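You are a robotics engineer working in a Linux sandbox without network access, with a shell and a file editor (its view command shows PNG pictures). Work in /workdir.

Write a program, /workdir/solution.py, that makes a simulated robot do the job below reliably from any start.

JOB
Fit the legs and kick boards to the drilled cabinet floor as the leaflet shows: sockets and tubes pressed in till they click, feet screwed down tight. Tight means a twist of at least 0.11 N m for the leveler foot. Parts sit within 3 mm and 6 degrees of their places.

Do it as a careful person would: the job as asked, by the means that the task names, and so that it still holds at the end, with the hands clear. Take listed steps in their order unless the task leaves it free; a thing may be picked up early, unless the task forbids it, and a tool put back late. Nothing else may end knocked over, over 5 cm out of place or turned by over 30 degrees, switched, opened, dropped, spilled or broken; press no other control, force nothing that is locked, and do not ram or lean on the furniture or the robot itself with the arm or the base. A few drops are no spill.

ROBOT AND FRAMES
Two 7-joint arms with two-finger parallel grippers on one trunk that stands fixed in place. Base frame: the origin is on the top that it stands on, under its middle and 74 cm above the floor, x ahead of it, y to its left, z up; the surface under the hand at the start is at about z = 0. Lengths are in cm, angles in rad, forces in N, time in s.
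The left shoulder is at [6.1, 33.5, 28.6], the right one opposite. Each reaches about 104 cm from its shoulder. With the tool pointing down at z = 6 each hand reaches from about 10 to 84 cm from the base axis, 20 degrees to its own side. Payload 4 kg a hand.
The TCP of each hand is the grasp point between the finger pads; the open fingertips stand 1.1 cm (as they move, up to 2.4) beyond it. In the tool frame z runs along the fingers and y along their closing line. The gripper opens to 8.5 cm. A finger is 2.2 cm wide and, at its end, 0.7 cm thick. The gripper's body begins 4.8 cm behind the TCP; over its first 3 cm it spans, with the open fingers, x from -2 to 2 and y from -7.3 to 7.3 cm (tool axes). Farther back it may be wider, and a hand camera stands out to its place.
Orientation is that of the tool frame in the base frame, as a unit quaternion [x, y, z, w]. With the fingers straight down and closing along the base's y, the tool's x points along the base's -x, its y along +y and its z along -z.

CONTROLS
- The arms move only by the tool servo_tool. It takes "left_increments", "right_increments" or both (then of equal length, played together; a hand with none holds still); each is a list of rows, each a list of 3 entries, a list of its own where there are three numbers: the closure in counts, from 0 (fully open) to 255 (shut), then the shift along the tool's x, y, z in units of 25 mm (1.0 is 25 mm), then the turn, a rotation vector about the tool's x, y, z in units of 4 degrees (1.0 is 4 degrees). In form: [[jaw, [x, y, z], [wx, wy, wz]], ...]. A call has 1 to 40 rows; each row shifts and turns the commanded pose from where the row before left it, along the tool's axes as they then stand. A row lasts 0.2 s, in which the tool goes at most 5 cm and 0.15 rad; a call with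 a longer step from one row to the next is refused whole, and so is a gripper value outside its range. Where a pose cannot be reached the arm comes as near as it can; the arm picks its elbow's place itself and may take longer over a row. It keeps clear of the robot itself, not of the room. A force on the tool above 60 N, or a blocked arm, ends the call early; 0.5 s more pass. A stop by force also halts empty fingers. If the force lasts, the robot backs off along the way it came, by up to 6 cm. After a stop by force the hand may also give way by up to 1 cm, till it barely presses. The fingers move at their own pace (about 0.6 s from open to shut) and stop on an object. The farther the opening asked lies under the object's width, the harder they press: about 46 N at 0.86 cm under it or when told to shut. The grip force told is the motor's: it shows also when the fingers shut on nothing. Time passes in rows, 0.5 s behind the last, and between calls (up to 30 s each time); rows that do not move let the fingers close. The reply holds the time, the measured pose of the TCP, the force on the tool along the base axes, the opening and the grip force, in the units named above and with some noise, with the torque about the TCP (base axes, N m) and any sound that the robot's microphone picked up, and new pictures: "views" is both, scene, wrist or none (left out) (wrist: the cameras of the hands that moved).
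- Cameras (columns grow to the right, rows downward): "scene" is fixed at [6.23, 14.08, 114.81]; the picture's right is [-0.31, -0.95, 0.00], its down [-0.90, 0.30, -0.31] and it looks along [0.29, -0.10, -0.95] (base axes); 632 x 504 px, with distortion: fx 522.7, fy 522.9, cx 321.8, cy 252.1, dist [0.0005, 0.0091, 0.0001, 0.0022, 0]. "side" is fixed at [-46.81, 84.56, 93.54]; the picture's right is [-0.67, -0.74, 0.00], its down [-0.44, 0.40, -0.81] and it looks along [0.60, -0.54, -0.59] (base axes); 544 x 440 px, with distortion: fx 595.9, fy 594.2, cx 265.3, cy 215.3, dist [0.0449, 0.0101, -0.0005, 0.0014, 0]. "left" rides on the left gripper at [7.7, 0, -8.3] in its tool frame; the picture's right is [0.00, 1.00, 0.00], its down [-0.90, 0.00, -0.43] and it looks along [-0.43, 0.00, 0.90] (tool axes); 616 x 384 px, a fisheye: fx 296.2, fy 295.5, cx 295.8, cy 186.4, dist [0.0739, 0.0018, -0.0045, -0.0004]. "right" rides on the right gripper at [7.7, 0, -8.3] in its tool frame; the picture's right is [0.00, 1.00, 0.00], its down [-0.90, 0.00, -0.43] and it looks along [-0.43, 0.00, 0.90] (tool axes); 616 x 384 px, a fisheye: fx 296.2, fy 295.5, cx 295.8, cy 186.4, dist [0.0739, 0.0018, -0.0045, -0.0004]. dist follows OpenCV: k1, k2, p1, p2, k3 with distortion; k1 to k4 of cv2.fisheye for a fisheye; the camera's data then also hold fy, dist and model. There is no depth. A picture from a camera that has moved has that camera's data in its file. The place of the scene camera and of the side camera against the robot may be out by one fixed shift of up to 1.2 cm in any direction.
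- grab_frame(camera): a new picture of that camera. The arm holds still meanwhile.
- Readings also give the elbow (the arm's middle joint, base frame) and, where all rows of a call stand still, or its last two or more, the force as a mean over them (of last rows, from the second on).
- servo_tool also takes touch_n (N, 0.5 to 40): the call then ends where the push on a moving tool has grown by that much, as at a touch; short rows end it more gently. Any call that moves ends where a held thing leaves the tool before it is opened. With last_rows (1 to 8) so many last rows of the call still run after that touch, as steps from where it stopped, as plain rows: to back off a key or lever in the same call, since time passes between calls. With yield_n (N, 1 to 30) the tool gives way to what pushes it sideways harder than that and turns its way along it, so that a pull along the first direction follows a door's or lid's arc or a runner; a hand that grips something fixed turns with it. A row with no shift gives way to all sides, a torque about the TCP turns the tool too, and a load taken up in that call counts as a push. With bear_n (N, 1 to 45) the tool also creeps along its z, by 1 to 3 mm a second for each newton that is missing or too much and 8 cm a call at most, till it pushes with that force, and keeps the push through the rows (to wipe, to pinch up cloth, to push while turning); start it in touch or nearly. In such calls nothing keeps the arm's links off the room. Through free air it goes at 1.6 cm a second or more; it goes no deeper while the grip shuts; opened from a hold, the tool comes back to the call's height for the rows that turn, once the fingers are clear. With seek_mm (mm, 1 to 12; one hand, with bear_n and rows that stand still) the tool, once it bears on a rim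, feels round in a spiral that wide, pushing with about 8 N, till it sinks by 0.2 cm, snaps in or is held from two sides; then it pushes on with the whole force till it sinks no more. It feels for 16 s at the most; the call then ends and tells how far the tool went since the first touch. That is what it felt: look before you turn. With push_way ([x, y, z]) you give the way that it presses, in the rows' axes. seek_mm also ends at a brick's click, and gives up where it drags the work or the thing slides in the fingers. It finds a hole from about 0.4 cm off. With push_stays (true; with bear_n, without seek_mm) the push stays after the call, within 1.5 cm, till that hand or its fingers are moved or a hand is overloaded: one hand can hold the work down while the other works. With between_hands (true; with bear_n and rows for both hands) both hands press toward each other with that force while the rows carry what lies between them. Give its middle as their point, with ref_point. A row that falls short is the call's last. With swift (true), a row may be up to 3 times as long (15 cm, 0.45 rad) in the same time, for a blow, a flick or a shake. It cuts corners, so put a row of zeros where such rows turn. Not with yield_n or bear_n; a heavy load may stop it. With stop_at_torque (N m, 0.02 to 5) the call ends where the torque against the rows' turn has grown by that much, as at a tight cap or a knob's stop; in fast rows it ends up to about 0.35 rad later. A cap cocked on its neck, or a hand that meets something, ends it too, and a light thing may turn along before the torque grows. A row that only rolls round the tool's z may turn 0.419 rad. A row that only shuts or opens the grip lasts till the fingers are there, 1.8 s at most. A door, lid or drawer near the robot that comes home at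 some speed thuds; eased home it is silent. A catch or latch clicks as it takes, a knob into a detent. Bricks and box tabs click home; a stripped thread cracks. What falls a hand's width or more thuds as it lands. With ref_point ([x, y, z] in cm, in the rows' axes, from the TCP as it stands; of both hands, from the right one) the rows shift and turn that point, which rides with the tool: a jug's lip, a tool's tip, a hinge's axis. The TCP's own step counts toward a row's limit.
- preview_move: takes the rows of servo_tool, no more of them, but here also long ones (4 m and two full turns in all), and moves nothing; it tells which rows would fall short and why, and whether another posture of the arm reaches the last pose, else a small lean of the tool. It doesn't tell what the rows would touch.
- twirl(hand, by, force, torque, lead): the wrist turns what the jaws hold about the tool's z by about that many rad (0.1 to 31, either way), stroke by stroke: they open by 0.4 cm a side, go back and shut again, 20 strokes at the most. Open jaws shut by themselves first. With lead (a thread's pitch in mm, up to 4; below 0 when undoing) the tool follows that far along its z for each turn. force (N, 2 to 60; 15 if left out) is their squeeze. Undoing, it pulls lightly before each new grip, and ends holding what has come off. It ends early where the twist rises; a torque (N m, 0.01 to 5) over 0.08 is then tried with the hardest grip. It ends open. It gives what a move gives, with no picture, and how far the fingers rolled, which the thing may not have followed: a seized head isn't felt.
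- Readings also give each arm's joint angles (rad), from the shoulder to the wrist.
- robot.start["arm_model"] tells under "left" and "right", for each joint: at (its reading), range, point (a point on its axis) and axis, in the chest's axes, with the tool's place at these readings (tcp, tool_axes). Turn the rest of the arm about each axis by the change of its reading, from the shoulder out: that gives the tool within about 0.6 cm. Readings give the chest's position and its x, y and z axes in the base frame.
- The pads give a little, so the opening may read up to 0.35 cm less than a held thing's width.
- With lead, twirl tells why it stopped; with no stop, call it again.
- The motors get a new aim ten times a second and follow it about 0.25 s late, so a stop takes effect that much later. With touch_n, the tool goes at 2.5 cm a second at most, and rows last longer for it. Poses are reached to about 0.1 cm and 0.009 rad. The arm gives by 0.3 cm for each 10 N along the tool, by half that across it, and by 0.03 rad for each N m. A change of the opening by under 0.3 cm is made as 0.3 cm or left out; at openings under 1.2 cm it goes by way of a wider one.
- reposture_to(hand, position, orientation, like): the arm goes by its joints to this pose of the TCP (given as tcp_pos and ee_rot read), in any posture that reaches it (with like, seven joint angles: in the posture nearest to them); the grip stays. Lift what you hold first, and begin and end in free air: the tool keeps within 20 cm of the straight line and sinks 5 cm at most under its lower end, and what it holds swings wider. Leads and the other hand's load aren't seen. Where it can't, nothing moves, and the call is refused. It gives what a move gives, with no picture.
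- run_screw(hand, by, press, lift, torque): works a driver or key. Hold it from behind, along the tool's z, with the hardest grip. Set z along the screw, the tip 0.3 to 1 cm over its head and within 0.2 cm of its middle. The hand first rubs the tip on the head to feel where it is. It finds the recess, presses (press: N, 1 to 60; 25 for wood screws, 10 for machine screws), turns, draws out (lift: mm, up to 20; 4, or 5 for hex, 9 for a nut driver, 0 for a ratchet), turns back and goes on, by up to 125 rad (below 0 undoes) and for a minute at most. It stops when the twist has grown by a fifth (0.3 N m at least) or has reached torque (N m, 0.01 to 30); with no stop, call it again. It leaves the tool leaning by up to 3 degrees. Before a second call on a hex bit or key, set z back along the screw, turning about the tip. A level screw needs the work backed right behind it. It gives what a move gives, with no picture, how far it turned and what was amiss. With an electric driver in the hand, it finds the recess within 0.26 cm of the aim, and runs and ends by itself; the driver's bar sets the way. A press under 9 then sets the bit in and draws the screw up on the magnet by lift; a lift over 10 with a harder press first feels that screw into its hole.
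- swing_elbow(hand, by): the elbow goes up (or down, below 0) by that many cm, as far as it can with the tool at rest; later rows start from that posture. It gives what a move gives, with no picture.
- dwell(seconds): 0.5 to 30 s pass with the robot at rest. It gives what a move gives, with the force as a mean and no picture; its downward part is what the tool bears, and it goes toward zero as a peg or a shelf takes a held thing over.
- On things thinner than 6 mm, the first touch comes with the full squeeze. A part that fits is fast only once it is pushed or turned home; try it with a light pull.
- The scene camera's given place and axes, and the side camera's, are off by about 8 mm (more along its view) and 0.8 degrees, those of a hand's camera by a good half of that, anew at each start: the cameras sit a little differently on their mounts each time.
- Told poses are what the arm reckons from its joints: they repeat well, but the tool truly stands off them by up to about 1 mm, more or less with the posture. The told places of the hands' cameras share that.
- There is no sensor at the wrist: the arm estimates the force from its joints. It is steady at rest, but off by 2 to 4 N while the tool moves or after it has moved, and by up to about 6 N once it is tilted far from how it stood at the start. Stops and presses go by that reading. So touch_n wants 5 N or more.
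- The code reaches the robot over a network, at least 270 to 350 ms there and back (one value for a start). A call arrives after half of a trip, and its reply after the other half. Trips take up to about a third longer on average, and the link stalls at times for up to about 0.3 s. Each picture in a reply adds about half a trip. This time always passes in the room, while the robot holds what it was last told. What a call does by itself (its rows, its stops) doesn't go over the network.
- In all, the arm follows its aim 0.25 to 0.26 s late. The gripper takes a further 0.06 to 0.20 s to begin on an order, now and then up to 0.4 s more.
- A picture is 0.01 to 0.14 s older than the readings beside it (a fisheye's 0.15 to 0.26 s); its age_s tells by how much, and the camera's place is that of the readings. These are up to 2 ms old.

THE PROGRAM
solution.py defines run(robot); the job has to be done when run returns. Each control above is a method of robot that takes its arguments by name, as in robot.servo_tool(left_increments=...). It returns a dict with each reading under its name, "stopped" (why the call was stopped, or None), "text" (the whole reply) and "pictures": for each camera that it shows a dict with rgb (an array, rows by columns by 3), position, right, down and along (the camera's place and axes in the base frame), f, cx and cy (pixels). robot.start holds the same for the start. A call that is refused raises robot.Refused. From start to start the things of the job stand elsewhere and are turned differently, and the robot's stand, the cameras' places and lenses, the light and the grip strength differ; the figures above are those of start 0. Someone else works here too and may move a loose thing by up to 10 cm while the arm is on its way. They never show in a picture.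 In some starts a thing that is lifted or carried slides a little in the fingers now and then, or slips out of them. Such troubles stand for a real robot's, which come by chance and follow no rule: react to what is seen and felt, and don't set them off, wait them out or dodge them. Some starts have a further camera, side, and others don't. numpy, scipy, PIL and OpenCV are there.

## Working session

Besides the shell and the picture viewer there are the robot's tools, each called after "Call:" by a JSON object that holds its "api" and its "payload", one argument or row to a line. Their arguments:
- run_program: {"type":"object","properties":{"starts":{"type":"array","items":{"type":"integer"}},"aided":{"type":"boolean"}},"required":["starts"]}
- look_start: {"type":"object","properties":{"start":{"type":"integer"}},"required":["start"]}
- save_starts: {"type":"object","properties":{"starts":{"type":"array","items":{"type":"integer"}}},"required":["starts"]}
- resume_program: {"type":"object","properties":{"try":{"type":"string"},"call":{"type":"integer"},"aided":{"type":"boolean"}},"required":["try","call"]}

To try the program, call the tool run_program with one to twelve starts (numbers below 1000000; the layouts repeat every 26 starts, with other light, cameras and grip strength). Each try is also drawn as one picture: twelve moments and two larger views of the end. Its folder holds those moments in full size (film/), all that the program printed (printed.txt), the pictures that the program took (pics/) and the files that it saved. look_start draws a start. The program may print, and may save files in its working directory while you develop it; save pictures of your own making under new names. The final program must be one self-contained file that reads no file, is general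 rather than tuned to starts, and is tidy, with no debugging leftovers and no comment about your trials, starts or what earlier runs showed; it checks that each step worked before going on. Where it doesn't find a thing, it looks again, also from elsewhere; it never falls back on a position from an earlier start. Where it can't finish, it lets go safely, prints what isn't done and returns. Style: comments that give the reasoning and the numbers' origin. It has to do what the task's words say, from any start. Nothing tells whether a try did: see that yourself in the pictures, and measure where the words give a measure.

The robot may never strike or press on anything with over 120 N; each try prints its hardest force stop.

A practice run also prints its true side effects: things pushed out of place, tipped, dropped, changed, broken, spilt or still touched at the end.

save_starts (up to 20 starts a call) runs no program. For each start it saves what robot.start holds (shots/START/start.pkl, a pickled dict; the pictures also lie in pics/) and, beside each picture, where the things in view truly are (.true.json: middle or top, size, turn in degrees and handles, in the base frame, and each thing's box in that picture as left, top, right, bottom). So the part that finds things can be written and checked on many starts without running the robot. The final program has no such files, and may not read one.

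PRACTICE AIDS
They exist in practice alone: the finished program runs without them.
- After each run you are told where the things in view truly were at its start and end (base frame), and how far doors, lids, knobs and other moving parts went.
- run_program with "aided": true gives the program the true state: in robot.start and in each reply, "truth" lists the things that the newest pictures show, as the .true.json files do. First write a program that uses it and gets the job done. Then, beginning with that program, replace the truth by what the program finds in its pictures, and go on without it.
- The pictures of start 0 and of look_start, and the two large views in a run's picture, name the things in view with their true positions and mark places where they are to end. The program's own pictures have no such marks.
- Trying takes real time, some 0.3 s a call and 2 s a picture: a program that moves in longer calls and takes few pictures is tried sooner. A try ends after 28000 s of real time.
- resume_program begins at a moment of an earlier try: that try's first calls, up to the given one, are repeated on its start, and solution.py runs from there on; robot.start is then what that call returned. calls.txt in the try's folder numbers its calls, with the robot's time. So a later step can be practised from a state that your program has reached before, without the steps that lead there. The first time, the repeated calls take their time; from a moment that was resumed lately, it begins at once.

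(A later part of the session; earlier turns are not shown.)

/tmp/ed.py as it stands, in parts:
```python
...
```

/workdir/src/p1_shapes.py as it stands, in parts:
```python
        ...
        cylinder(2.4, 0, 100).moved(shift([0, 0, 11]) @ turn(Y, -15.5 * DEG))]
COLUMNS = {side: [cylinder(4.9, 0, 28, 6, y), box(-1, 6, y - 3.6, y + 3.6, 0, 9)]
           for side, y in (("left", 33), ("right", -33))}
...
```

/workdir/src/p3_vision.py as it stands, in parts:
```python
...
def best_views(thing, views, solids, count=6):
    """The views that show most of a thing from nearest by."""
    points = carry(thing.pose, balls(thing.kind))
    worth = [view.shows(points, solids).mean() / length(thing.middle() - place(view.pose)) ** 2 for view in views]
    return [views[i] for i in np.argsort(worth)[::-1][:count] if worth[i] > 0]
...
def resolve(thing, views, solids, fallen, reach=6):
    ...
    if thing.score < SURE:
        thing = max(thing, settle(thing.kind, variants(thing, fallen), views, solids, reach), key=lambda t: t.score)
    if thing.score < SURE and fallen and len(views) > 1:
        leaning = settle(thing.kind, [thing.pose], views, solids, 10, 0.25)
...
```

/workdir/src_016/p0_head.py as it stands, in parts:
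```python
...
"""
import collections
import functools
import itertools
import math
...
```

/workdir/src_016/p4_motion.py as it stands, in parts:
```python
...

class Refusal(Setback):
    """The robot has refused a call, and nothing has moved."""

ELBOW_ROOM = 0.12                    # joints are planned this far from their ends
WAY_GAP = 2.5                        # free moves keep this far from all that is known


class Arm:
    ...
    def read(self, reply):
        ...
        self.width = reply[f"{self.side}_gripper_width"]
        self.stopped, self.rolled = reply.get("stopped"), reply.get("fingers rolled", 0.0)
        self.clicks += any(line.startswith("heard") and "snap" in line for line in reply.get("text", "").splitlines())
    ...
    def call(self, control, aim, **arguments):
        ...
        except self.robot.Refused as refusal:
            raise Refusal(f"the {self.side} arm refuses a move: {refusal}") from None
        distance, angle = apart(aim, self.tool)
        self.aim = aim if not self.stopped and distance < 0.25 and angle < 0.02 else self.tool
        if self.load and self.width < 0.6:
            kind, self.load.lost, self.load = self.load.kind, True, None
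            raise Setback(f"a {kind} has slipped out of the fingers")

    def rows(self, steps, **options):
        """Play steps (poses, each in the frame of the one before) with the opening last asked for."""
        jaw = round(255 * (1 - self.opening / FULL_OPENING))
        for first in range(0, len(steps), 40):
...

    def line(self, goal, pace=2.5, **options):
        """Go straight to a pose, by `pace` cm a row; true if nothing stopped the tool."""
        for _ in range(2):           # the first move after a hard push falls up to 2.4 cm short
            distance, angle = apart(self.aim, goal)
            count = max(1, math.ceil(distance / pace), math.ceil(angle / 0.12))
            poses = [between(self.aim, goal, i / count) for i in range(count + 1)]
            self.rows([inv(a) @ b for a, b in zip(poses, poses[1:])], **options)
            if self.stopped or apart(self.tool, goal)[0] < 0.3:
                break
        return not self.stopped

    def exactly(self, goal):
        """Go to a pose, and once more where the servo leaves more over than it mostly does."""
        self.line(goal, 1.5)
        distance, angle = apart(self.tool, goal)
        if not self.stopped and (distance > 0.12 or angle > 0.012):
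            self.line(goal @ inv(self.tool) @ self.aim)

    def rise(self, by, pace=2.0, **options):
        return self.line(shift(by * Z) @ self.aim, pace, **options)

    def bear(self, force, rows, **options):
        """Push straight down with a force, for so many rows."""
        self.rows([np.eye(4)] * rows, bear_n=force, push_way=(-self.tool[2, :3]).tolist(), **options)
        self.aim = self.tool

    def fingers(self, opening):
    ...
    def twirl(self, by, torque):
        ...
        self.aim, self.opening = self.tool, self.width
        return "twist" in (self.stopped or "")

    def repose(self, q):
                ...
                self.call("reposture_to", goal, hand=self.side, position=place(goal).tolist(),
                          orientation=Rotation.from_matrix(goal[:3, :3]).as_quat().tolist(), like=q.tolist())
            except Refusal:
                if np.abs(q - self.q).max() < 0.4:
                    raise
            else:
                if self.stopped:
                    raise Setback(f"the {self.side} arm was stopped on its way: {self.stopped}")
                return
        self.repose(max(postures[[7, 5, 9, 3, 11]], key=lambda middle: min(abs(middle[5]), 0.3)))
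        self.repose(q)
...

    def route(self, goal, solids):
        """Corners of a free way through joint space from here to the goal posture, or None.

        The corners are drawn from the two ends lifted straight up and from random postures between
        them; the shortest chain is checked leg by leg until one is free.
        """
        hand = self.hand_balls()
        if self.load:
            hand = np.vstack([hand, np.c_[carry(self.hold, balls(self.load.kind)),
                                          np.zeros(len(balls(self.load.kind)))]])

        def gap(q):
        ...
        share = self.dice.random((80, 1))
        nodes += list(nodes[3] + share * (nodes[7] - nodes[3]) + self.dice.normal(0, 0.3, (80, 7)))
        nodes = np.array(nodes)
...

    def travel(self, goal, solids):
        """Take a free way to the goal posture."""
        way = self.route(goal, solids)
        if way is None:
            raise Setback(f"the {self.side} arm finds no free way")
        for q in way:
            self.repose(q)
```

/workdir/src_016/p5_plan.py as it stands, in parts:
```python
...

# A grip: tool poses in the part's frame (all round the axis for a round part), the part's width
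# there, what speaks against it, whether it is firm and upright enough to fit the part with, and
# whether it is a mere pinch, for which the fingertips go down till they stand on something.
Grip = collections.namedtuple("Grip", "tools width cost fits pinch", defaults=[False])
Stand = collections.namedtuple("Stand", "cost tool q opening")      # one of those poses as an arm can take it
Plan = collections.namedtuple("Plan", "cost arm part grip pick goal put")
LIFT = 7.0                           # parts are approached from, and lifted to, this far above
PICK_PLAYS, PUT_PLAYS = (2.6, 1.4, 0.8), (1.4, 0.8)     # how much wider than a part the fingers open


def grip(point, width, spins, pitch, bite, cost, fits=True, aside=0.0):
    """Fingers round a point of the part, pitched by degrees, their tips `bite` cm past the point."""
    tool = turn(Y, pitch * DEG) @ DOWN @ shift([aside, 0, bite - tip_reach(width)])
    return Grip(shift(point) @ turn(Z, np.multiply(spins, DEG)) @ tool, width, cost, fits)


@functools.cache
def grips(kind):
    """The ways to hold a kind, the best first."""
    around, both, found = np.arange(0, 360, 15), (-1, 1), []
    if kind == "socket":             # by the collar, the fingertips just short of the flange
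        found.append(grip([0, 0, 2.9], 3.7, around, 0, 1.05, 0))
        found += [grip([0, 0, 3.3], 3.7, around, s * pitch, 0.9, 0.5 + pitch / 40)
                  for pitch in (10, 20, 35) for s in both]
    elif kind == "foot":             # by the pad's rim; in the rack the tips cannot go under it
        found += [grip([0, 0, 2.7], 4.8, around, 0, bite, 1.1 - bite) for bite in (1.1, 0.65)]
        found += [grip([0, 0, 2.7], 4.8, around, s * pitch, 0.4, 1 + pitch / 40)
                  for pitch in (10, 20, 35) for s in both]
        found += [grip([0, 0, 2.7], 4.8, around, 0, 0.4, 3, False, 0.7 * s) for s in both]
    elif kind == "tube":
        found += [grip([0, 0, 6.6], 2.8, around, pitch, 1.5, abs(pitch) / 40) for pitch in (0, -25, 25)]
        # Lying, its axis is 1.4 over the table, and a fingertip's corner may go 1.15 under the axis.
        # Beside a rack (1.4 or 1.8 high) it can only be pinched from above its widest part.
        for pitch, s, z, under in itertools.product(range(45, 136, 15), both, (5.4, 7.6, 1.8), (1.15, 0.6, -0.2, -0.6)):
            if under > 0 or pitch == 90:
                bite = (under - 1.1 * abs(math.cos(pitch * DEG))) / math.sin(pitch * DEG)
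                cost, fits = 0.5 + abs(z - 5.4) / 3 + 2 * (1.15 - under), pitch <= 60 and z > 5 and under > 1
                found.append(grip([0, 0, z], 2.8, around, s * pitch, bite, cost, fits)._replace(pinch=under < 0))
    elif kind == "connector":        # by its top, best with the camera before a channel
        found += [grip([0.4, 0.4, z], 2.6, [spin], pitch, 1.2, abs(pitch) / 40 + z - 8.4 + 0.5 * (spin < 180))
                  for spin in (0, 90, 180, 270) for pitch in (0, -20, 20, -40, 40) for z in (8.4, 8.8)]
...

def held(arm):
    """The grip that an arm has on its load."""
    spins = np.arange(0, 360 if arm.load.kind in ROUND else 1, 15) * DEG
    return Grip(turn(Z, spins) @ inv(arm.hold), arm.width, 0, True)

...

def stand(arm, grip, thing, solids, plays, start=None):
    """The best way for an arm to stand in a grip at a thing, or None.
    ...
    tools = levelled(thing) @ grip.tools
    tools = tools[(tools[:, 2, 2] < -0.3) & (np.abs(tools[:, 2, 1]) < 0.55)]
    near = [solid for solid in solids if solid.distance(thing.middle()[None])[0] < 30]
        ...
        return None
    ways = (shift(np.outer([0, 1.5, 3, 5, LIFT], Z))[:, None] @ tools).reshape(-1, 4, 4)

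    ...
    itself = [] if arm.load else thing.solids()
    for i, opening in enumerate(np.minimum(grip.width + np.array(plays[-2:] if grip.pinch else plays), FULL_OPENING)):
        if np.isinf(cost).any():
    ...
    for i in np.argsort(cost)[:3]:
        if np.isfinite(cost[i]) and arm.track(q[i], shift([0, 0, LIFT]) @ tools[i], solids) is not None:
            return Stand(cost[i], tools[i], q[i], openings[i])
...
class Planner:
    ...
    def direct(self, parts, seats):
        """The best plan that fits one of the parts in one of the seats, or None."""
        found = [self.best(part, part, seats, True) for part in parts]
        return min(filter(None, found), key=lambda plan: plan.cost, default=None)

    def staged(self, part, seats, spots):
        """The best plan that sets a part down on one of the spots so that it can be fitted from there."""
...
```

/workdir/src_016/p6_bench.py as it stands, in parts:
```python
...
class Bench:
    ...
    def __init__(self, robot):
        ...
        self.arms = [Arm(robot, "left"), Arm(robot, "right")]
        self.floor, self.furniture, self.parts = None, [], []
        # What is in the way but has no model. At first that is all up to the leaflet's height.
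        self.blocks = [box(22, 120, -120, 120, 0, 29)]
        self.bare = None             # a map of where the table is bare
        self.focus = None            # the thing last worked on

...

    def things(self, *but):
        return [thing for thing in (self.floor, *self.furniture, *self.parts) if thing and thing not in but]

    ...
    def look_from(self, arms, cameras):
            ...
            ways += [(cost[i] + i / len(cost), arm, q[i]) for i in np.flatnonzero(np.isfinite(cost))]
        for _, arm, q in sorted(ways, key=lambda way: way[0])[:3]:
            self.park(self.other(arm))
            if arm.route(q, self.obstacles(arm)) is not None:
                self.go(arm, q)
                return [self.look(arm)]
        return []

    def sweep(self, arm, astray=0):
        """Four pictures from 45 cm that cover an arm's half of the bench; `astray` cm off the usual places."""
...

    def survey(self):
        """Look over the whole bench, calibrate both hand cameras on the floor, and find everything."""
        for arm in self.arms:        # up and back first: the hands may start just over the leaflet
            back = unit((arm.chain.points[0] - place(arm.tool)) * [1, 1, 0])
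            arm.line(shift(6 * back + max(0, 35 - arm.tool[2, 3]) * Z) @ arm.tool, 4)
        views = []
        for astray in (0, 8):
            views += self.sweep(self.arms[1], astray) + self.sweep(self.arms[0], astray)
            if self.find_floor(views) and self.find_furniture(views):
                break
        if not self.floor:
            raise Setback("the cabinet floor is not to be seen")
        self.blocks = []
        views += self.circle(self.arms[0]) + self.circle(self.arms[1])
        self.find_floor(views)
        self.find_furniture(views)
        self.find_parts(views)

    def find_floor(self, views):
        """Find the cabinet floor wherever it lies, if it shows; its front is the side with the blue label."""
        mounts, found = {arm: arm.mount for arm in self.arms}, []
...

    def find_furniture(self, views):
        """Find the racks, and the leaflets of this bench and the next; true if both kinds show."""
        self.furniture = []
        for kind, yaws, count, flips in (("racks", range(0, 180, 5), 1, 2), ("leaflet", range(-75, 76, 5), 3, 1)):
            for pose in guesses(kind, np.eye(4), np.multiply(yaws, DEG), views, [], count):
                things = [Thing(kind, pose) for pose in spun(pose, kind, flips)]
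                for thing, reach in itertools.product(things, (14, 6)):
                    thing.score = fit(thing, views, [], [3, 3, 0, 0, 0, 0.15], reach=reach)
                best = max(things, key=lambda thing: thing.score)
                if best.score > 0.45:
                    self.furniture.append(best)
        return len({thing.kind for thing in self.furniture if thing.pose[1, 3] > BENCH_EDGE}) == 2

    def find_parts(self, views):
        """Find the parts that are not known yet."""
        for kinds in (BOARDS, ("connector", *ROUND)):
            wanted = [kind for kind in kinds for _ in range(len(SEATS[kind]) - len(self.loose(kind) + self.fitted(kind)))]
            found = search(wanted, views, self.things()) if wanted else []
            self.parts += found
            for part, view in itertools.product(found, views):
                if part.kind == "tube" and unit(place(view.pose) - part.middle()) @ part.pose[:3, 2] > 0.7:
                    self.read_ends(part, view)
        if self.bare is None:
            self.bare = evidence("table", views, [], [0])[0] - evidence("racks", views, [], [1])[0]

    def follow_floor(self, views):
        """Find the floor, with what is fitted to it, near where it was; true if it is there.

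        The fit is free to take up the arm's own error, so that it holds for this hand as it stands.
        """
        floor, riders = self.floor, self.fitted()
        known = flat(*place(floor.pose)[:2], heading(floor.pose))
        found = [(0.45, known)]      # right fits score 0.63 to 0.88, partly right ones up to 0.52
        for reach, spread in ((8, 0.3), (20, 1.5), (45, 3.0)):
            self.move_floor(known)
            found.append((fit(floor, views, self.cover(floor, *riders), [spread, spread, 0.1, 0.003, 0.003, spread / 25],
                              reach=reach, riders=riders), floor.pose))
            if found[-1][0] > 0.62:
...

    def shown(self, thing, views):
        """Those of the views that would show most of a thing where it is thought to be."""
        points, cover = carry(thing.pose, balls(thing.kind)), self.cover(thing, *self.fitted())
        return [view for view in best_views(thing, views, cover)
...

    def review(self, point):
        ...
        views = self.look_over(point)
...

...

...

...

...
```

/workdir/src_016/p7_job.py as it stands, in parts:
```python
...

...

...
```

```bash
cd /workdir && python3 - <<'E'
exec(open('/workdir/dev/ed.py').read())
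sub('p0','import collections\n','import collections\nimport contextlib\n')
sub('p1','''COLUMNS = {side: [cylinder(4.9, 0, 28, 6, y), box(-1, 6, y - 3.6, y + 3.6, 0, 9)]''',
 '''COLUMNS = {side: [cylinder(4.9, 0, 16, 6, y), cylinder(6.4, 16, 30, 6, y), box(-1, 6, y - 3.6, y + 3.6, 0, 9)]''')
sub('p3','''        thing = max(thing, settle(thing.kind, variants(thing, fallen), views, solids, reach), key=lambda t: t.score)
''','''        variant = settle(thing.kind, variants(thing, fallen), views, solids, reach)
        thing = variant if variant.score > thing.score + 0.03 else thing
''')
sub('p3','''    points = carry(thing.pose, balls(thing.kind))
    worth''','''    points = thing.points()
    worth''')
# ---- motion
span('p4','''        distance, angle = apart(aim, self.tool)''','    def rows(','''        distance, angle = apart(aim, self.tool)
        self.aim = aim if not self.stopped and distance < 0.25 and angle < 0.02 else self.tool
        if self.load and (self.width < 0.6 or "left the tool" in self.stopped):
            kind, self.load.lost, self.load = self.load.kind, True, None
            raise Setback(f"a {kind} has slipped out of the fingers")
        if self.stopped and control != "twirl" and "as much as was asked" not in self.stopped:
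            raise Setback(self.stopped)

''')
sub('p4','''self.stopped, self.rolled = reply.get("stopped"), reply''','''self.stopped, self.rolled = reply.get("stopped") or "", reply''')
span('p4','    def line(','    def bear(','''    def line(self, goal, pace=2.5, **options):
        """Go straight to a pose, by `pace` cm a row; false if a touch that was asked for stopped the tool."""
        for _ in range(2):           # the first move after a hard push falls up to 2.4 cm short
            distance, angle = apart(self.aim, goal)
            count = max(1, math.ceil(distance / pace), math.ceil(angle / 0.12))
            poses = [between(self.aim, goal, i / count) for i in range(count + 1)]
            self.rows([inv(a) @ b for a, b in zip(poses, poses[1:])], **options)
            if self.stopped or apart(self.tool, goal)[0] < 0.3:
                return not self.stopped
        if apart(self.tool, goal)[0] > 0.6:
            raise Setback(f"the {self.side} arm falls short of a pose")
        return True

    def exactly(self, goal):
        """Go through free air to a pose, and once more where the servo leaves more over than it mostly does."""
        free = self.line(goal, 0.5, touch_n=TOUCH + 6)
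        distance, angle = apart(self.tool, goal)
        if free and (distance > 0.12 or angle > 0.012):
            free = self.line(goal @ inv(self.tool) @ self.aim, touch_n=TOUCH + 6)
        if not free:
            raise Setback(f"the {self.side} hand has met something")

    def rise(self, by, pace=2.0, **options):
        return self.line(shift(by * Z) @ self.aim, pace, **options)

''')
sub('p4','''        return "twist" in (self.stopped or "")''','''        return "twist" in self.stopped''')
sub('p4','''like=q.tolist())
            except Refusal:
                if np.abs(q - self.q).max() < 0.4:
                    raise
            else:
                if self.stopped:
                    raise Setback(f"the {self.side} arm was stopped on its way: {self.stopped}")
                return
''','''like=q.tolist())
                return
            except Refusal:
                if np.abs(q - self.q).max() < 0.4:
                    raise
''')
sub('p4','''WAY_GAP = 2.5                        # free moves keep this far from all that is known
''','''WAY_GAP = 2.5                        # free moves keep this far from all that is known
TOUCH = 6                            # the force reading is off by up to 4 N while the tool moves
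''')
sub('p4','''    def route(self, goal, solids):
        """Corners of a free way through joint space from here to the goal posture, or None.

        The corners are drawn from the two ends lifted straight up and from random postures between
        them; the shortest chain is checked leg by leg until one is free.
        """''','''    def route(self, goal, solids):
        """Corners of a free way through joint space from here to the goal posture, or None."""
        ways = (self.draw_route(goal, solids, spread) for spread in (0.3, 0.45, 0.2, 0.6))
        return next((way for way in ways if way is not None), None)

    def draw_route(self, goal, solids, spread):
        """One search for such a way.

        The corners are drawn from the two ends lifted straight up and from random postures between
        them; the shortest chain is checked leg by leg until one is free.
        """''')
sub('p4','self.dice.normal(0, 0.3, (80, 7))','self.dice.normal(0, spread, (80, 7))')
span('p4','    def travel(',None,'''    def travel(self, goal, solids):
        """Take a free way to the goal posture."""
        way = self.route(goal, solids)
        if way is None:
            raise NoWay(f"the {self.side} arm finds no free way")
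        for q in way:
            self.repose(q)
''')
sub('p4','''class Refusal(Setback):
    """The robot has refused a call, and nothing has moved."""''','''class NoWay(Setback):
    """A move has not been begun: there is no room for it, or the robot has refused it."""''')
sub('p4','raise Refusal(','raise NoWay(')
sub('p4','except Refusal:','except NoWay:')

# ---- planner
span('p5','# A grip: tool','def held(','''# A grip: tool poses in the part's frame (all round the axis for a round part), the part's width
# there, what speaks against it, and whether it is firm and upright enough to fit the part with.
Grip = collections.namedtuple("Grip", "tools width cost fits")
Stand = collections.namedtuple("Stand", "cost tool q opening")      # one of those poses as an arm can take it
Plan = collections.namedtuple("Plan", "cost arm part grip pick goal put")
LIFT = 7.0                           # parts are approached from, and lifted to, this far above
PICK_PLAYS, PUT_PLAYS = (2.6, 1.4, 0.8), (1.4, 0.8)     # how much wider than a part the fingers open
AROUND = np.arange(0, 360, 15)


def grip(point, width, spins, pitch, bite, cost, fits=True, aside=0.0):
    """Fingers round a point of the part, pitched by degrees, their tips `bite` cm past the point."""
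    tool = turn(Y, pitch * DEG) @ DOWN @ shift([aside, 0, bite - tip_reach(width)])
    return Grip(shift(point) @ turn(Z, np.multiply(spins, DEG)) @ tool, width, cost, fits)


@functools.cache
def grips(kind):
    """The ways to hold a kind, the best first. The steep ones serve to right a part that has fallen over."""
    both, found = (-1, 1), []
    if kind == "socket":             # by the collar, the fingertips just short of the flange; else by the flange
        found.append(grip([0, 0, 2.9], 3.75, AROUND, 0, 1.05, 0))
        found += [grip([0, 0, 3.3], 3.75, AROUND, s * pitch, 0.9, 0.5 + pitch / 40, pitch < 40)
                  for pitch in (10, 20, 35, 50, 65, 80) for s in both]
        found += [grip([0, 0, 1.4], 5.6, AROUND, s * pitch, 0.7, 3, False) for pitch in (135, 160) for s in both]
    elif kind == "foot":             # by the pad's rim; in the rack the tips cannot go under it
        found += [grip([0, 0, 2.7], 4.78, AROUND, 0, bite, 1.1 - bite) for bite in (1.1, 0.65)]
        found += [grip([0, 0, 2.7], 4.78, AROUND, s * pitch, 0.4, 1 + pitch / 40) for pitch in (10, 20, 35) for s in both]
        found += [grip([0, 0, 2.7], 4.78, AROUND, 0, 0.4, 3, False, 0.7 * s) for s in both]
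        found += [grip([0, 0, 2.5], 4.78, AROUND, s * pitch, 0.6, 2.5, pitch < 60) for pitch in (50, 70) for s in both]
        found += [grip([0, 0, 2.2], 4.78, AROUND, s * pitch, 0.25, 3, False) for pitch in (135, 155) for s in both]
    elif kind == "tube":
        found += [grip([0, 0, 6.6], 2.8, AROUND, pitch, 1.5, abs(pitch) / 40) for pitch in (0, -25, 25)]
        # Lying, its axis is 1.4 over the table, and a fingertip's corner may go 1.15 under the axis.
        for pitch, s, z, under in itertools.product(range(45, 136, 15), both, (5.4, 7.6, 1.8), (1.15, 0.6)):
            bite = (under - 1.1 * abs(math.cos(pitch * DEG))) / math.sin(pitch * DEG)
            cost, fits = 0.5 + abs(z - 5.4) / 3 + 2 * (1.15 - under), pitch <= 60 and z > 5 and under > 1
            found.append(grip([0, 0, z], 2.8, AROUND, s * pitch, bite, cost, fits))
    elif kind == "connector":        # by its top, best with the camera before a channel
        found += [grip([0.4, 0.4, z], 2.58, [spin], pitch, 1.2, abs(pitch) / 40 + z - 8.4 + 0.5 * (spin < 180))
                  for spin in (0, 90, 180, 270) for pitch in (0, -20, 20, -40, 40) for z in (8.4, 8.8)]
        found += [grip([0.4, 0.4, z], 2.58, [spin], s * pitch, bite, 2 + (z - 6) / 4, False) for z in (6, 7.8)
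                  for spin in (0, 90, 180, 270) for s in both for pitch, bite in ((45, 0.3), (60, 0.55), (90, 1.0))]
    else:                            # boards: across the upper edge, best over the middle; else by a clip
        found += [grip([x, 0, 7.0], 1.2, [spin], pitch, bite, abs(pitch) / 40 + abs(x) / 4 + 1.6 - bite)
                  for spin in (0, 180) for x in (0, -3, 3, -6, 6) for pitch in (0, -20, 20, -40, 40)
                  for bite in (1.6, 0.0)]
        along, low, high = CLIPS[kind]
        found += [grip([x, CLIP_OUT, (low + high) / 2], 3.6, [90 * s], s * pitch, 0.9, 5, False)
                  for x in along for s in both for pitch in (35, 50, 65)]
    return sorted(found, key=lambda way: way.cost)


''')
sub('p5','''    spins = np.arange(0, 360 if arm.load.kind in ROUND else 1, 15) * DEG
    return Grip(turn(Z, spins) @''','''    return Grip(turn(Z, AROUND[:None if arm.load.kind in ROUND else 1] * DEG) @''')
sub('p5','''def stand(arm, grip''','''def away(tools):
    """The way by which a hand comes and leaves: as nearly straight up as the plane of its pads allows."""
    across = tools[..., :3, 1]
    return unit(Z - across * across[..., 2:])


def stand(arm, grip''')
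sub('p5','''(np.abs(tools[:, 2, 1]) < 0.55)]''','''(np.abs(tools[:, 2, 1]) < (0.55 if thing.kind in ROUND else 0.8))]''')
sub('p5','''    ways = (shift(np.outer([0, 1.5, 3, 5, LIFT], Z))[:, None] @ tools).reshape(-1, 4, 4)''',
 '''    ways = (shift(np.multiply.outer([0, 1.5, 3, 5, LIFT], away(tools))) @ tools).reshape(-1, 4, 4)''')
sub('p5','np.array(plays[-2:] if grip.pinch else plays)','np.array(plays)')
sub('p5','arm.track(q[i], shift([0, 0, LIFT]) @ tools[i], solids)','arm.track(q[i], shift(LIFT * away(tools[i])) @ tools[i], solids)')
span('p5','    def staged(',None,'''    def staged(self, part, seats, spots, later=None):
        """The best plan that sets a part down on one of the spots, so that a later planner can fit it from there.

        Failing that, a part that has fallen over is at least turned toward upright.
        """
        kind, others, found, partly = part.kind, self.solids(self.arms[0], part), [], []
        for tilt in RESTS[kind]:
            for spot in spots:
                for pose in spun(shift(spot) @ resting(kind, tilt), kind, 8 if tilt % 180 or kind not in ROUND else 1):
                    goal = Thing(kind, pose)
                    clear = gaps(goal.points()[None, goal.points()[:, 2] > spot[2] + 1], 0, others)[0] > 0.9
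                    first = clear and self.best(part, part, [goal], False)
                    second = first and (later or self).best(part, goal, seats, True)
                    if second:
                        found.append(first._replace(cost=first.cost + second.cost))
                    elif first and goal.tilt() < part.tilt() - 30:
                        partly.append(first._replace(cost=first.cost + goal.tilt() / 20))
                if len(found) > 2:
                    break
            if found:
                break
        return cheapest(found or partly)

    def shoved(self, part, on_table):
        """The best plan that slides a part, with shut fingertips, to where a hand can grip it.

        That frees a tube that lies between the racks. Long things are pushed along their axes only.
        """
        points, others, found = part.points(), self.solids(self.arms[0], part), []
        lying = part.kind in END_OVER and abs(part.tilt() - 90) < 30
        for bearing in math.atan2(*part.pose[1::-1, 2]) + np.arange(0, 360, 180 if lying else 45) * DEG:
            way, goals = turn(Z, bearing)[:3, 0], []
            for far in np.arange(1, 28):
                goal = Thing(part.kind, shift(far * way) @ part.pose)
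                if not on_table(goal.middle()) or gaps(goal.points()[None] + 0.3 * Z, 0, others)[0] < -0.25:
                    break
                taken = far % 3 == 0 and self.best(part, goal, [goal], False)
                goals += [(taken.cost + far / (6 if lying else 3), far, goal)] if taken else []
            behind = part.middle() - (((part.middle() - points) @ way).max() + 1.9) * way
            for pitch, high, arm in itertools.product((0, -20, 20, -40, 40), (0.4, 1.9), self.arms) if goals else ():
                tips = [*behind[:2], part.lowest() + high + 1.1 * math.sin(abs(pitch) * DEG)]
                poke = grip(tips, 0, bearing / DEG + AROUND[::2], pitch, 0, high + abs(pitch) / 40)
                for tool in poke.tools:
                    pick = stand(arm, poke._replace(tools=inv(levelled(part)) @ tool[None]), part, self.solids(arm, part), (0,))
                    for cost, far, goal in sorted(goals, key=lambda option: option[0])[:3] if pick else ():
                        tools = shift(np.outer(np.linspace(0, far + 1, far), way)) @ tool
                        if (arm.hand_gaps(tools, arm.hand_balls(0), self.solids(arm, part)).min() > 0.15
                                and arm.track(pick.q, tools[-1], self.solids(arm, part)) is not None):
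                            found.append(Plan(cost + poke.cost + pick.cost, arm, part, poke, pick, goal, None))
                            break
        return cheapest(found)


def cheapest(plans):
    return min(filter(None, plans), key=lambda plan: plan.cost, default=None)
''')
sub('p5','''        found = [self.best(part, part, seats, True) for part in parts]
        return min(filter(None, found), key=lambda plan: plan.cost, default=None)''','''        return cheapest(self.best(part, part, seats, True) for part in parts)''')

# ---- bench
sub('p6','''        self.floor, self.furniture, self.parts = None, [], []
''','''        self.floor, self.racks, self.leaflet, self.parts = None, None, None, []
''')
sub('p6','''        self.bare = None             # a map of where the table is bare
''','''        self.misses = []             # parts that were not there when a hand came for them
''')
sub('p6','''(self.floor, *self.furniture, *self.parts)''','''(self.floor, self.racks, self.leaflet, *self.parts)''')
sub('p6','''    def things(self, *but):''','''    def seats(self, kind):
        """The free seats of a kind, as things in the poses in which they are let go."""
        free = [seat for seat in SEATS[kind] if not any(part.seat is seat for part in self.parts)]
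        return [Thing(kind, self.floor.pose @ seat @ shift(PROUD.get(kind, 0) * Z), seat) for seat in free]

    def inland(self, points):
        """How far points lie inside the table's edge."""
        local = (points[..., None, :2] - place(self.racks.pose)[:2]) @ self.racks.pose[:2, :2] - TABLE
        along = unit(np.roll(TABLE, -1, 0) - TABLE)
        return (along[:, 0] * local[..., 1] - along[:, 1] * local[..., 0]).min(-1)

    def things(self, *but):''')
span('p6','''        for _, arm, q in sorted(ways''','    def sweep(','''        for _, arm, q in sorted(ways, key=lambda way: way[0])[:3]:
            with contextlib.suppress(NoWay):
                self.go(arm, q)
                return [self.look(arm)]
        return []

''')
span('p6','    def survey(','    def find_floor(','''    def survey(self):
        """Look over the whole bench, calibrate both hand cameras on the floor, and find everything."""
        for arm in self.arms:        # up and back first: the hands may start just over the leaflet
            back = unit((arm.chain.points[0] - place(arm.tool)) * [1, 1, 0])
            with contextlib.suppress(Setback):
                arm.line(shift(6 * back + max(0, 35 - arm.tool[2, 3]) * Z) @ arm.tool, 4)
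        views = []
        for astray in (0, 8, 8, 8):
            views += self.sweep(self.arms[1], astray) + self.sweep(self.arms[0], astray)
            if self.find_floor(views) and self.find_furniture(views):
                break
        else:
            raise Setback("the cabinet floor, the racks and the leaflet are not all to be seen")
        views += self.circle(self.arms[0]) + self.circle(self.arms[1])
        self.find_floor(views)
        self.find_furniture(views)
        for fallen in (False, True):
            self.find_parts(views, fallen)

''')
span('p6','    def find_furniture(','    def follow_floor(','''    def find_furniture(self, views):
        """Find the racks, which tell where the table is, and the leaflet on it; true if both show."""
        def find(kind, yaws, flips, where):
            things = [Thing(kind, pose) for guess in guesses(kind, np.eye(4), yaws * DEG, views, [], 3, where)
                      for pose in spun(guess, kind, flips)]
            for thing, reach in itertools.product(things, (14, 6)):
                thing.score = fit(thing, views, [], [3, 3, 0, 0, 0, 0.15], reach=reach)
            return max((thing for thing in things if thing.score > 0.45), key=lambda thing: thing.score, default=None)

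        self.racks = find("racks", np.arange(0, 180, 5), 2, True) or self.racks
        if self.racks:
            yaws = heading(self.racks.pose) / DEG % 360 + np.arange(-30, 31, 5)
            self.leaflet = find("leaflet", yaws, 1, self.inland(CELLS) > 5) or self.leaflet
        if self.leaflet:
            self.blocks = [solid.moved(self.racks.pose) for solid in FIXTURES]
        return bool(self.leaflet)

    def doubt(self, thing):
        """What speaks against a find: that a hand has looked there in vain before."""
        return 0.15 * sum(miss.kind == thing.kind and length(miss.middle() - thing.middle()) < 2 for miss in self.misses)

    def find_parts(self, views, fallen):
        """Find the parts that are not known yet, on the table but not behind the leaflet; gives them."""
        behind = carry(inv(self.leaflet.pose), np.dstack([CELLS, 0 * CELLS[..., 0]]))
        where, fresh = (self.inland(CELLS) > 0) & ((behind[..., 0] < 0) | (np.abs(behind[..., 1]) > 21)), []
        for kinds in (BOARDS, ("connector", *ROUND)):
            wanted = [kind for kind in kinds for _ in range(len(self.seats(kind)) - len(self.loose(kind)))]
            seats = [seat for kind in kinds for seat in self.seats(kind) if self.focus and kind == self.focus.kind]
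            found = search(wanted, views, self.things(), where, fallen, seats, self.doubt) if wanted else []
            self.parts += found
            fresh += found
        for part, view in itertools.product(fresh, views):
            if part.kind == "tube" and unit(place(view.pose) - part.middle()) @ part.pose[:3, 2] > 0.7:
                self.read_ends(part, view)
        return fresh

''')
span('p6','    def shown(','    def read_ends(','''    def shown(self, thing, views):
        """Those of the views that would show most of a thing where it is thought to be."""
        points, cover = thing.points(), self.cover(thing, *self.fitted())
        return [view for view in best_views(thing, views, cover)
                if view.shows(points, cover).mean() > 0.7 and length(place(view.pose) - thing.middle()) < 60]

    def review(self, point):
        """Look again at a place, and over the whole bench if something is missing or doubtful then."""
        for arm in self.arms:
            if not arm.load and arm.width < 5:      # shut fingers hide the middle of the picture
                arm.fingers(5.5)
        views, fresh = self.look_over(point), []
        for wider in (False, True):
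            if wider:
                views += self.sweep(self.arms[1], 8) + self.sweep(self.arms[0], 8)
            if self.shown(self.floor, views) or self.floor.lost:
                self.floor.lost = not self.follow_floor(views) and not self.find_floor(views)
            self.parts = [part for part in self.parts if part not in fresh]
            for part in [part for part in self.parts if part.seat is None]:
                seen = self.shown(part, views)
                if len(seen) > 1 and all(arm.load is not part for arm in self.arms) and not self.refit_part(part, seen):
                    self.parts.remove(part)
            fresh = self.find_parts(views, True)
            if (not self.floor.lost and len(self.parts) == sum(map(len, SEATS.values()))
                    and all(part.score - self.doubt(part) > 0.42 for part in fresh)):
                break
        if self.floor.lost:
            raise Setback("the cabinet floor is not to be seen")
        for part in fresh:           # a part that has slipped at its seat may have dropped into it
            for seat in self.seats(part.kind):
                if length((part.middle() - seat.middle()) * [1, 1, 0.15]) < 0.6 and part.tilt() < 10:
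                    part.seat = seat.seat

    def over_seat(self, part, views):
        """How far a fitted part stands over its seat; None if it is not there."""
        seat, cover, found = self.floor.pose @ part.seat, self.cover(part), []
        play = 0.04 if part.kind in ROUND else 0.1
        for up in np.arange(0, PROUD.get(part.kind, 0.6) + 0.1, 0.6):
            part.pose = shift(up * Z) @ seat
            spread = [play, play, 0.3, 0.01, 0.01, 0.1 if part.kind == "connector" else 0.02]
            found.append((fit(part, views, cover, spread), part.pose))
        part.score, part.pose = max(found, key=lambda find: find[0])
        return part.pose[2, 3] - seat[2, 3] if part.score > LIKELY else None

    def refit_part(self, part, views):
        """Find a loose part near where it was, in pictures from close by; true if it is there."""
        cover = self.cover(part)
        found = resolve(settle(part.kind, [part.pose], views, cover, 8), views, cover, True, 8)
        part.score = found.score
        if found.score < LIKELY:
            return False
        part.pose = found.pose
        if part.kind == "tube":
            self.read_ends(part, views[0])
        return True

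    def expect(self, part, views):
        """Refit a loose part that a hand has come for."""
        if not self.refit_part(part, views):
            self.misses.append(part)
            part.lost = True
            raise Setback(f"a {part.kind} is not where it was")

''')
sub('p6','tube.pose @ END_OVER)','tube.pose @ END_OVER["tube"])')
sub('p6','''            tube.pose = tube.pose @ END_OVER
        tube.bore = min(abs(tube.bore), 0.4)         # a picture from the hand that holds it can overrule all''','''            tube.pose, tube.bore = tube.pose @ END_OVER["tube"], -tube.bore''')
sub('p6','''            if tube.checked:
                return''','''            if tube.bore >= 0.2:
                return''')
span('p6','''            if views and not self.refit_part(tube''',None,'''            if views:
                self.expect(tube, views)
        tube.bore = max(tube.bore, 0.2)              # go by the best guess: the wrong end will not click
''')
E
grep -n 'carry(.*balls(' src/*.py | cut -c1-150
```

```text
src/p1_shapes.py:235:        return carry(self.pose, balls(self.kind))
src/p4_motion.py:220:            hand = np.vstack([hand, np.c_[carry(self.hold, balls(self.load.kind)),
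src/p7_job.py:363:                     carry(part.pose, balls(part.kind))[:, 2].min())
```

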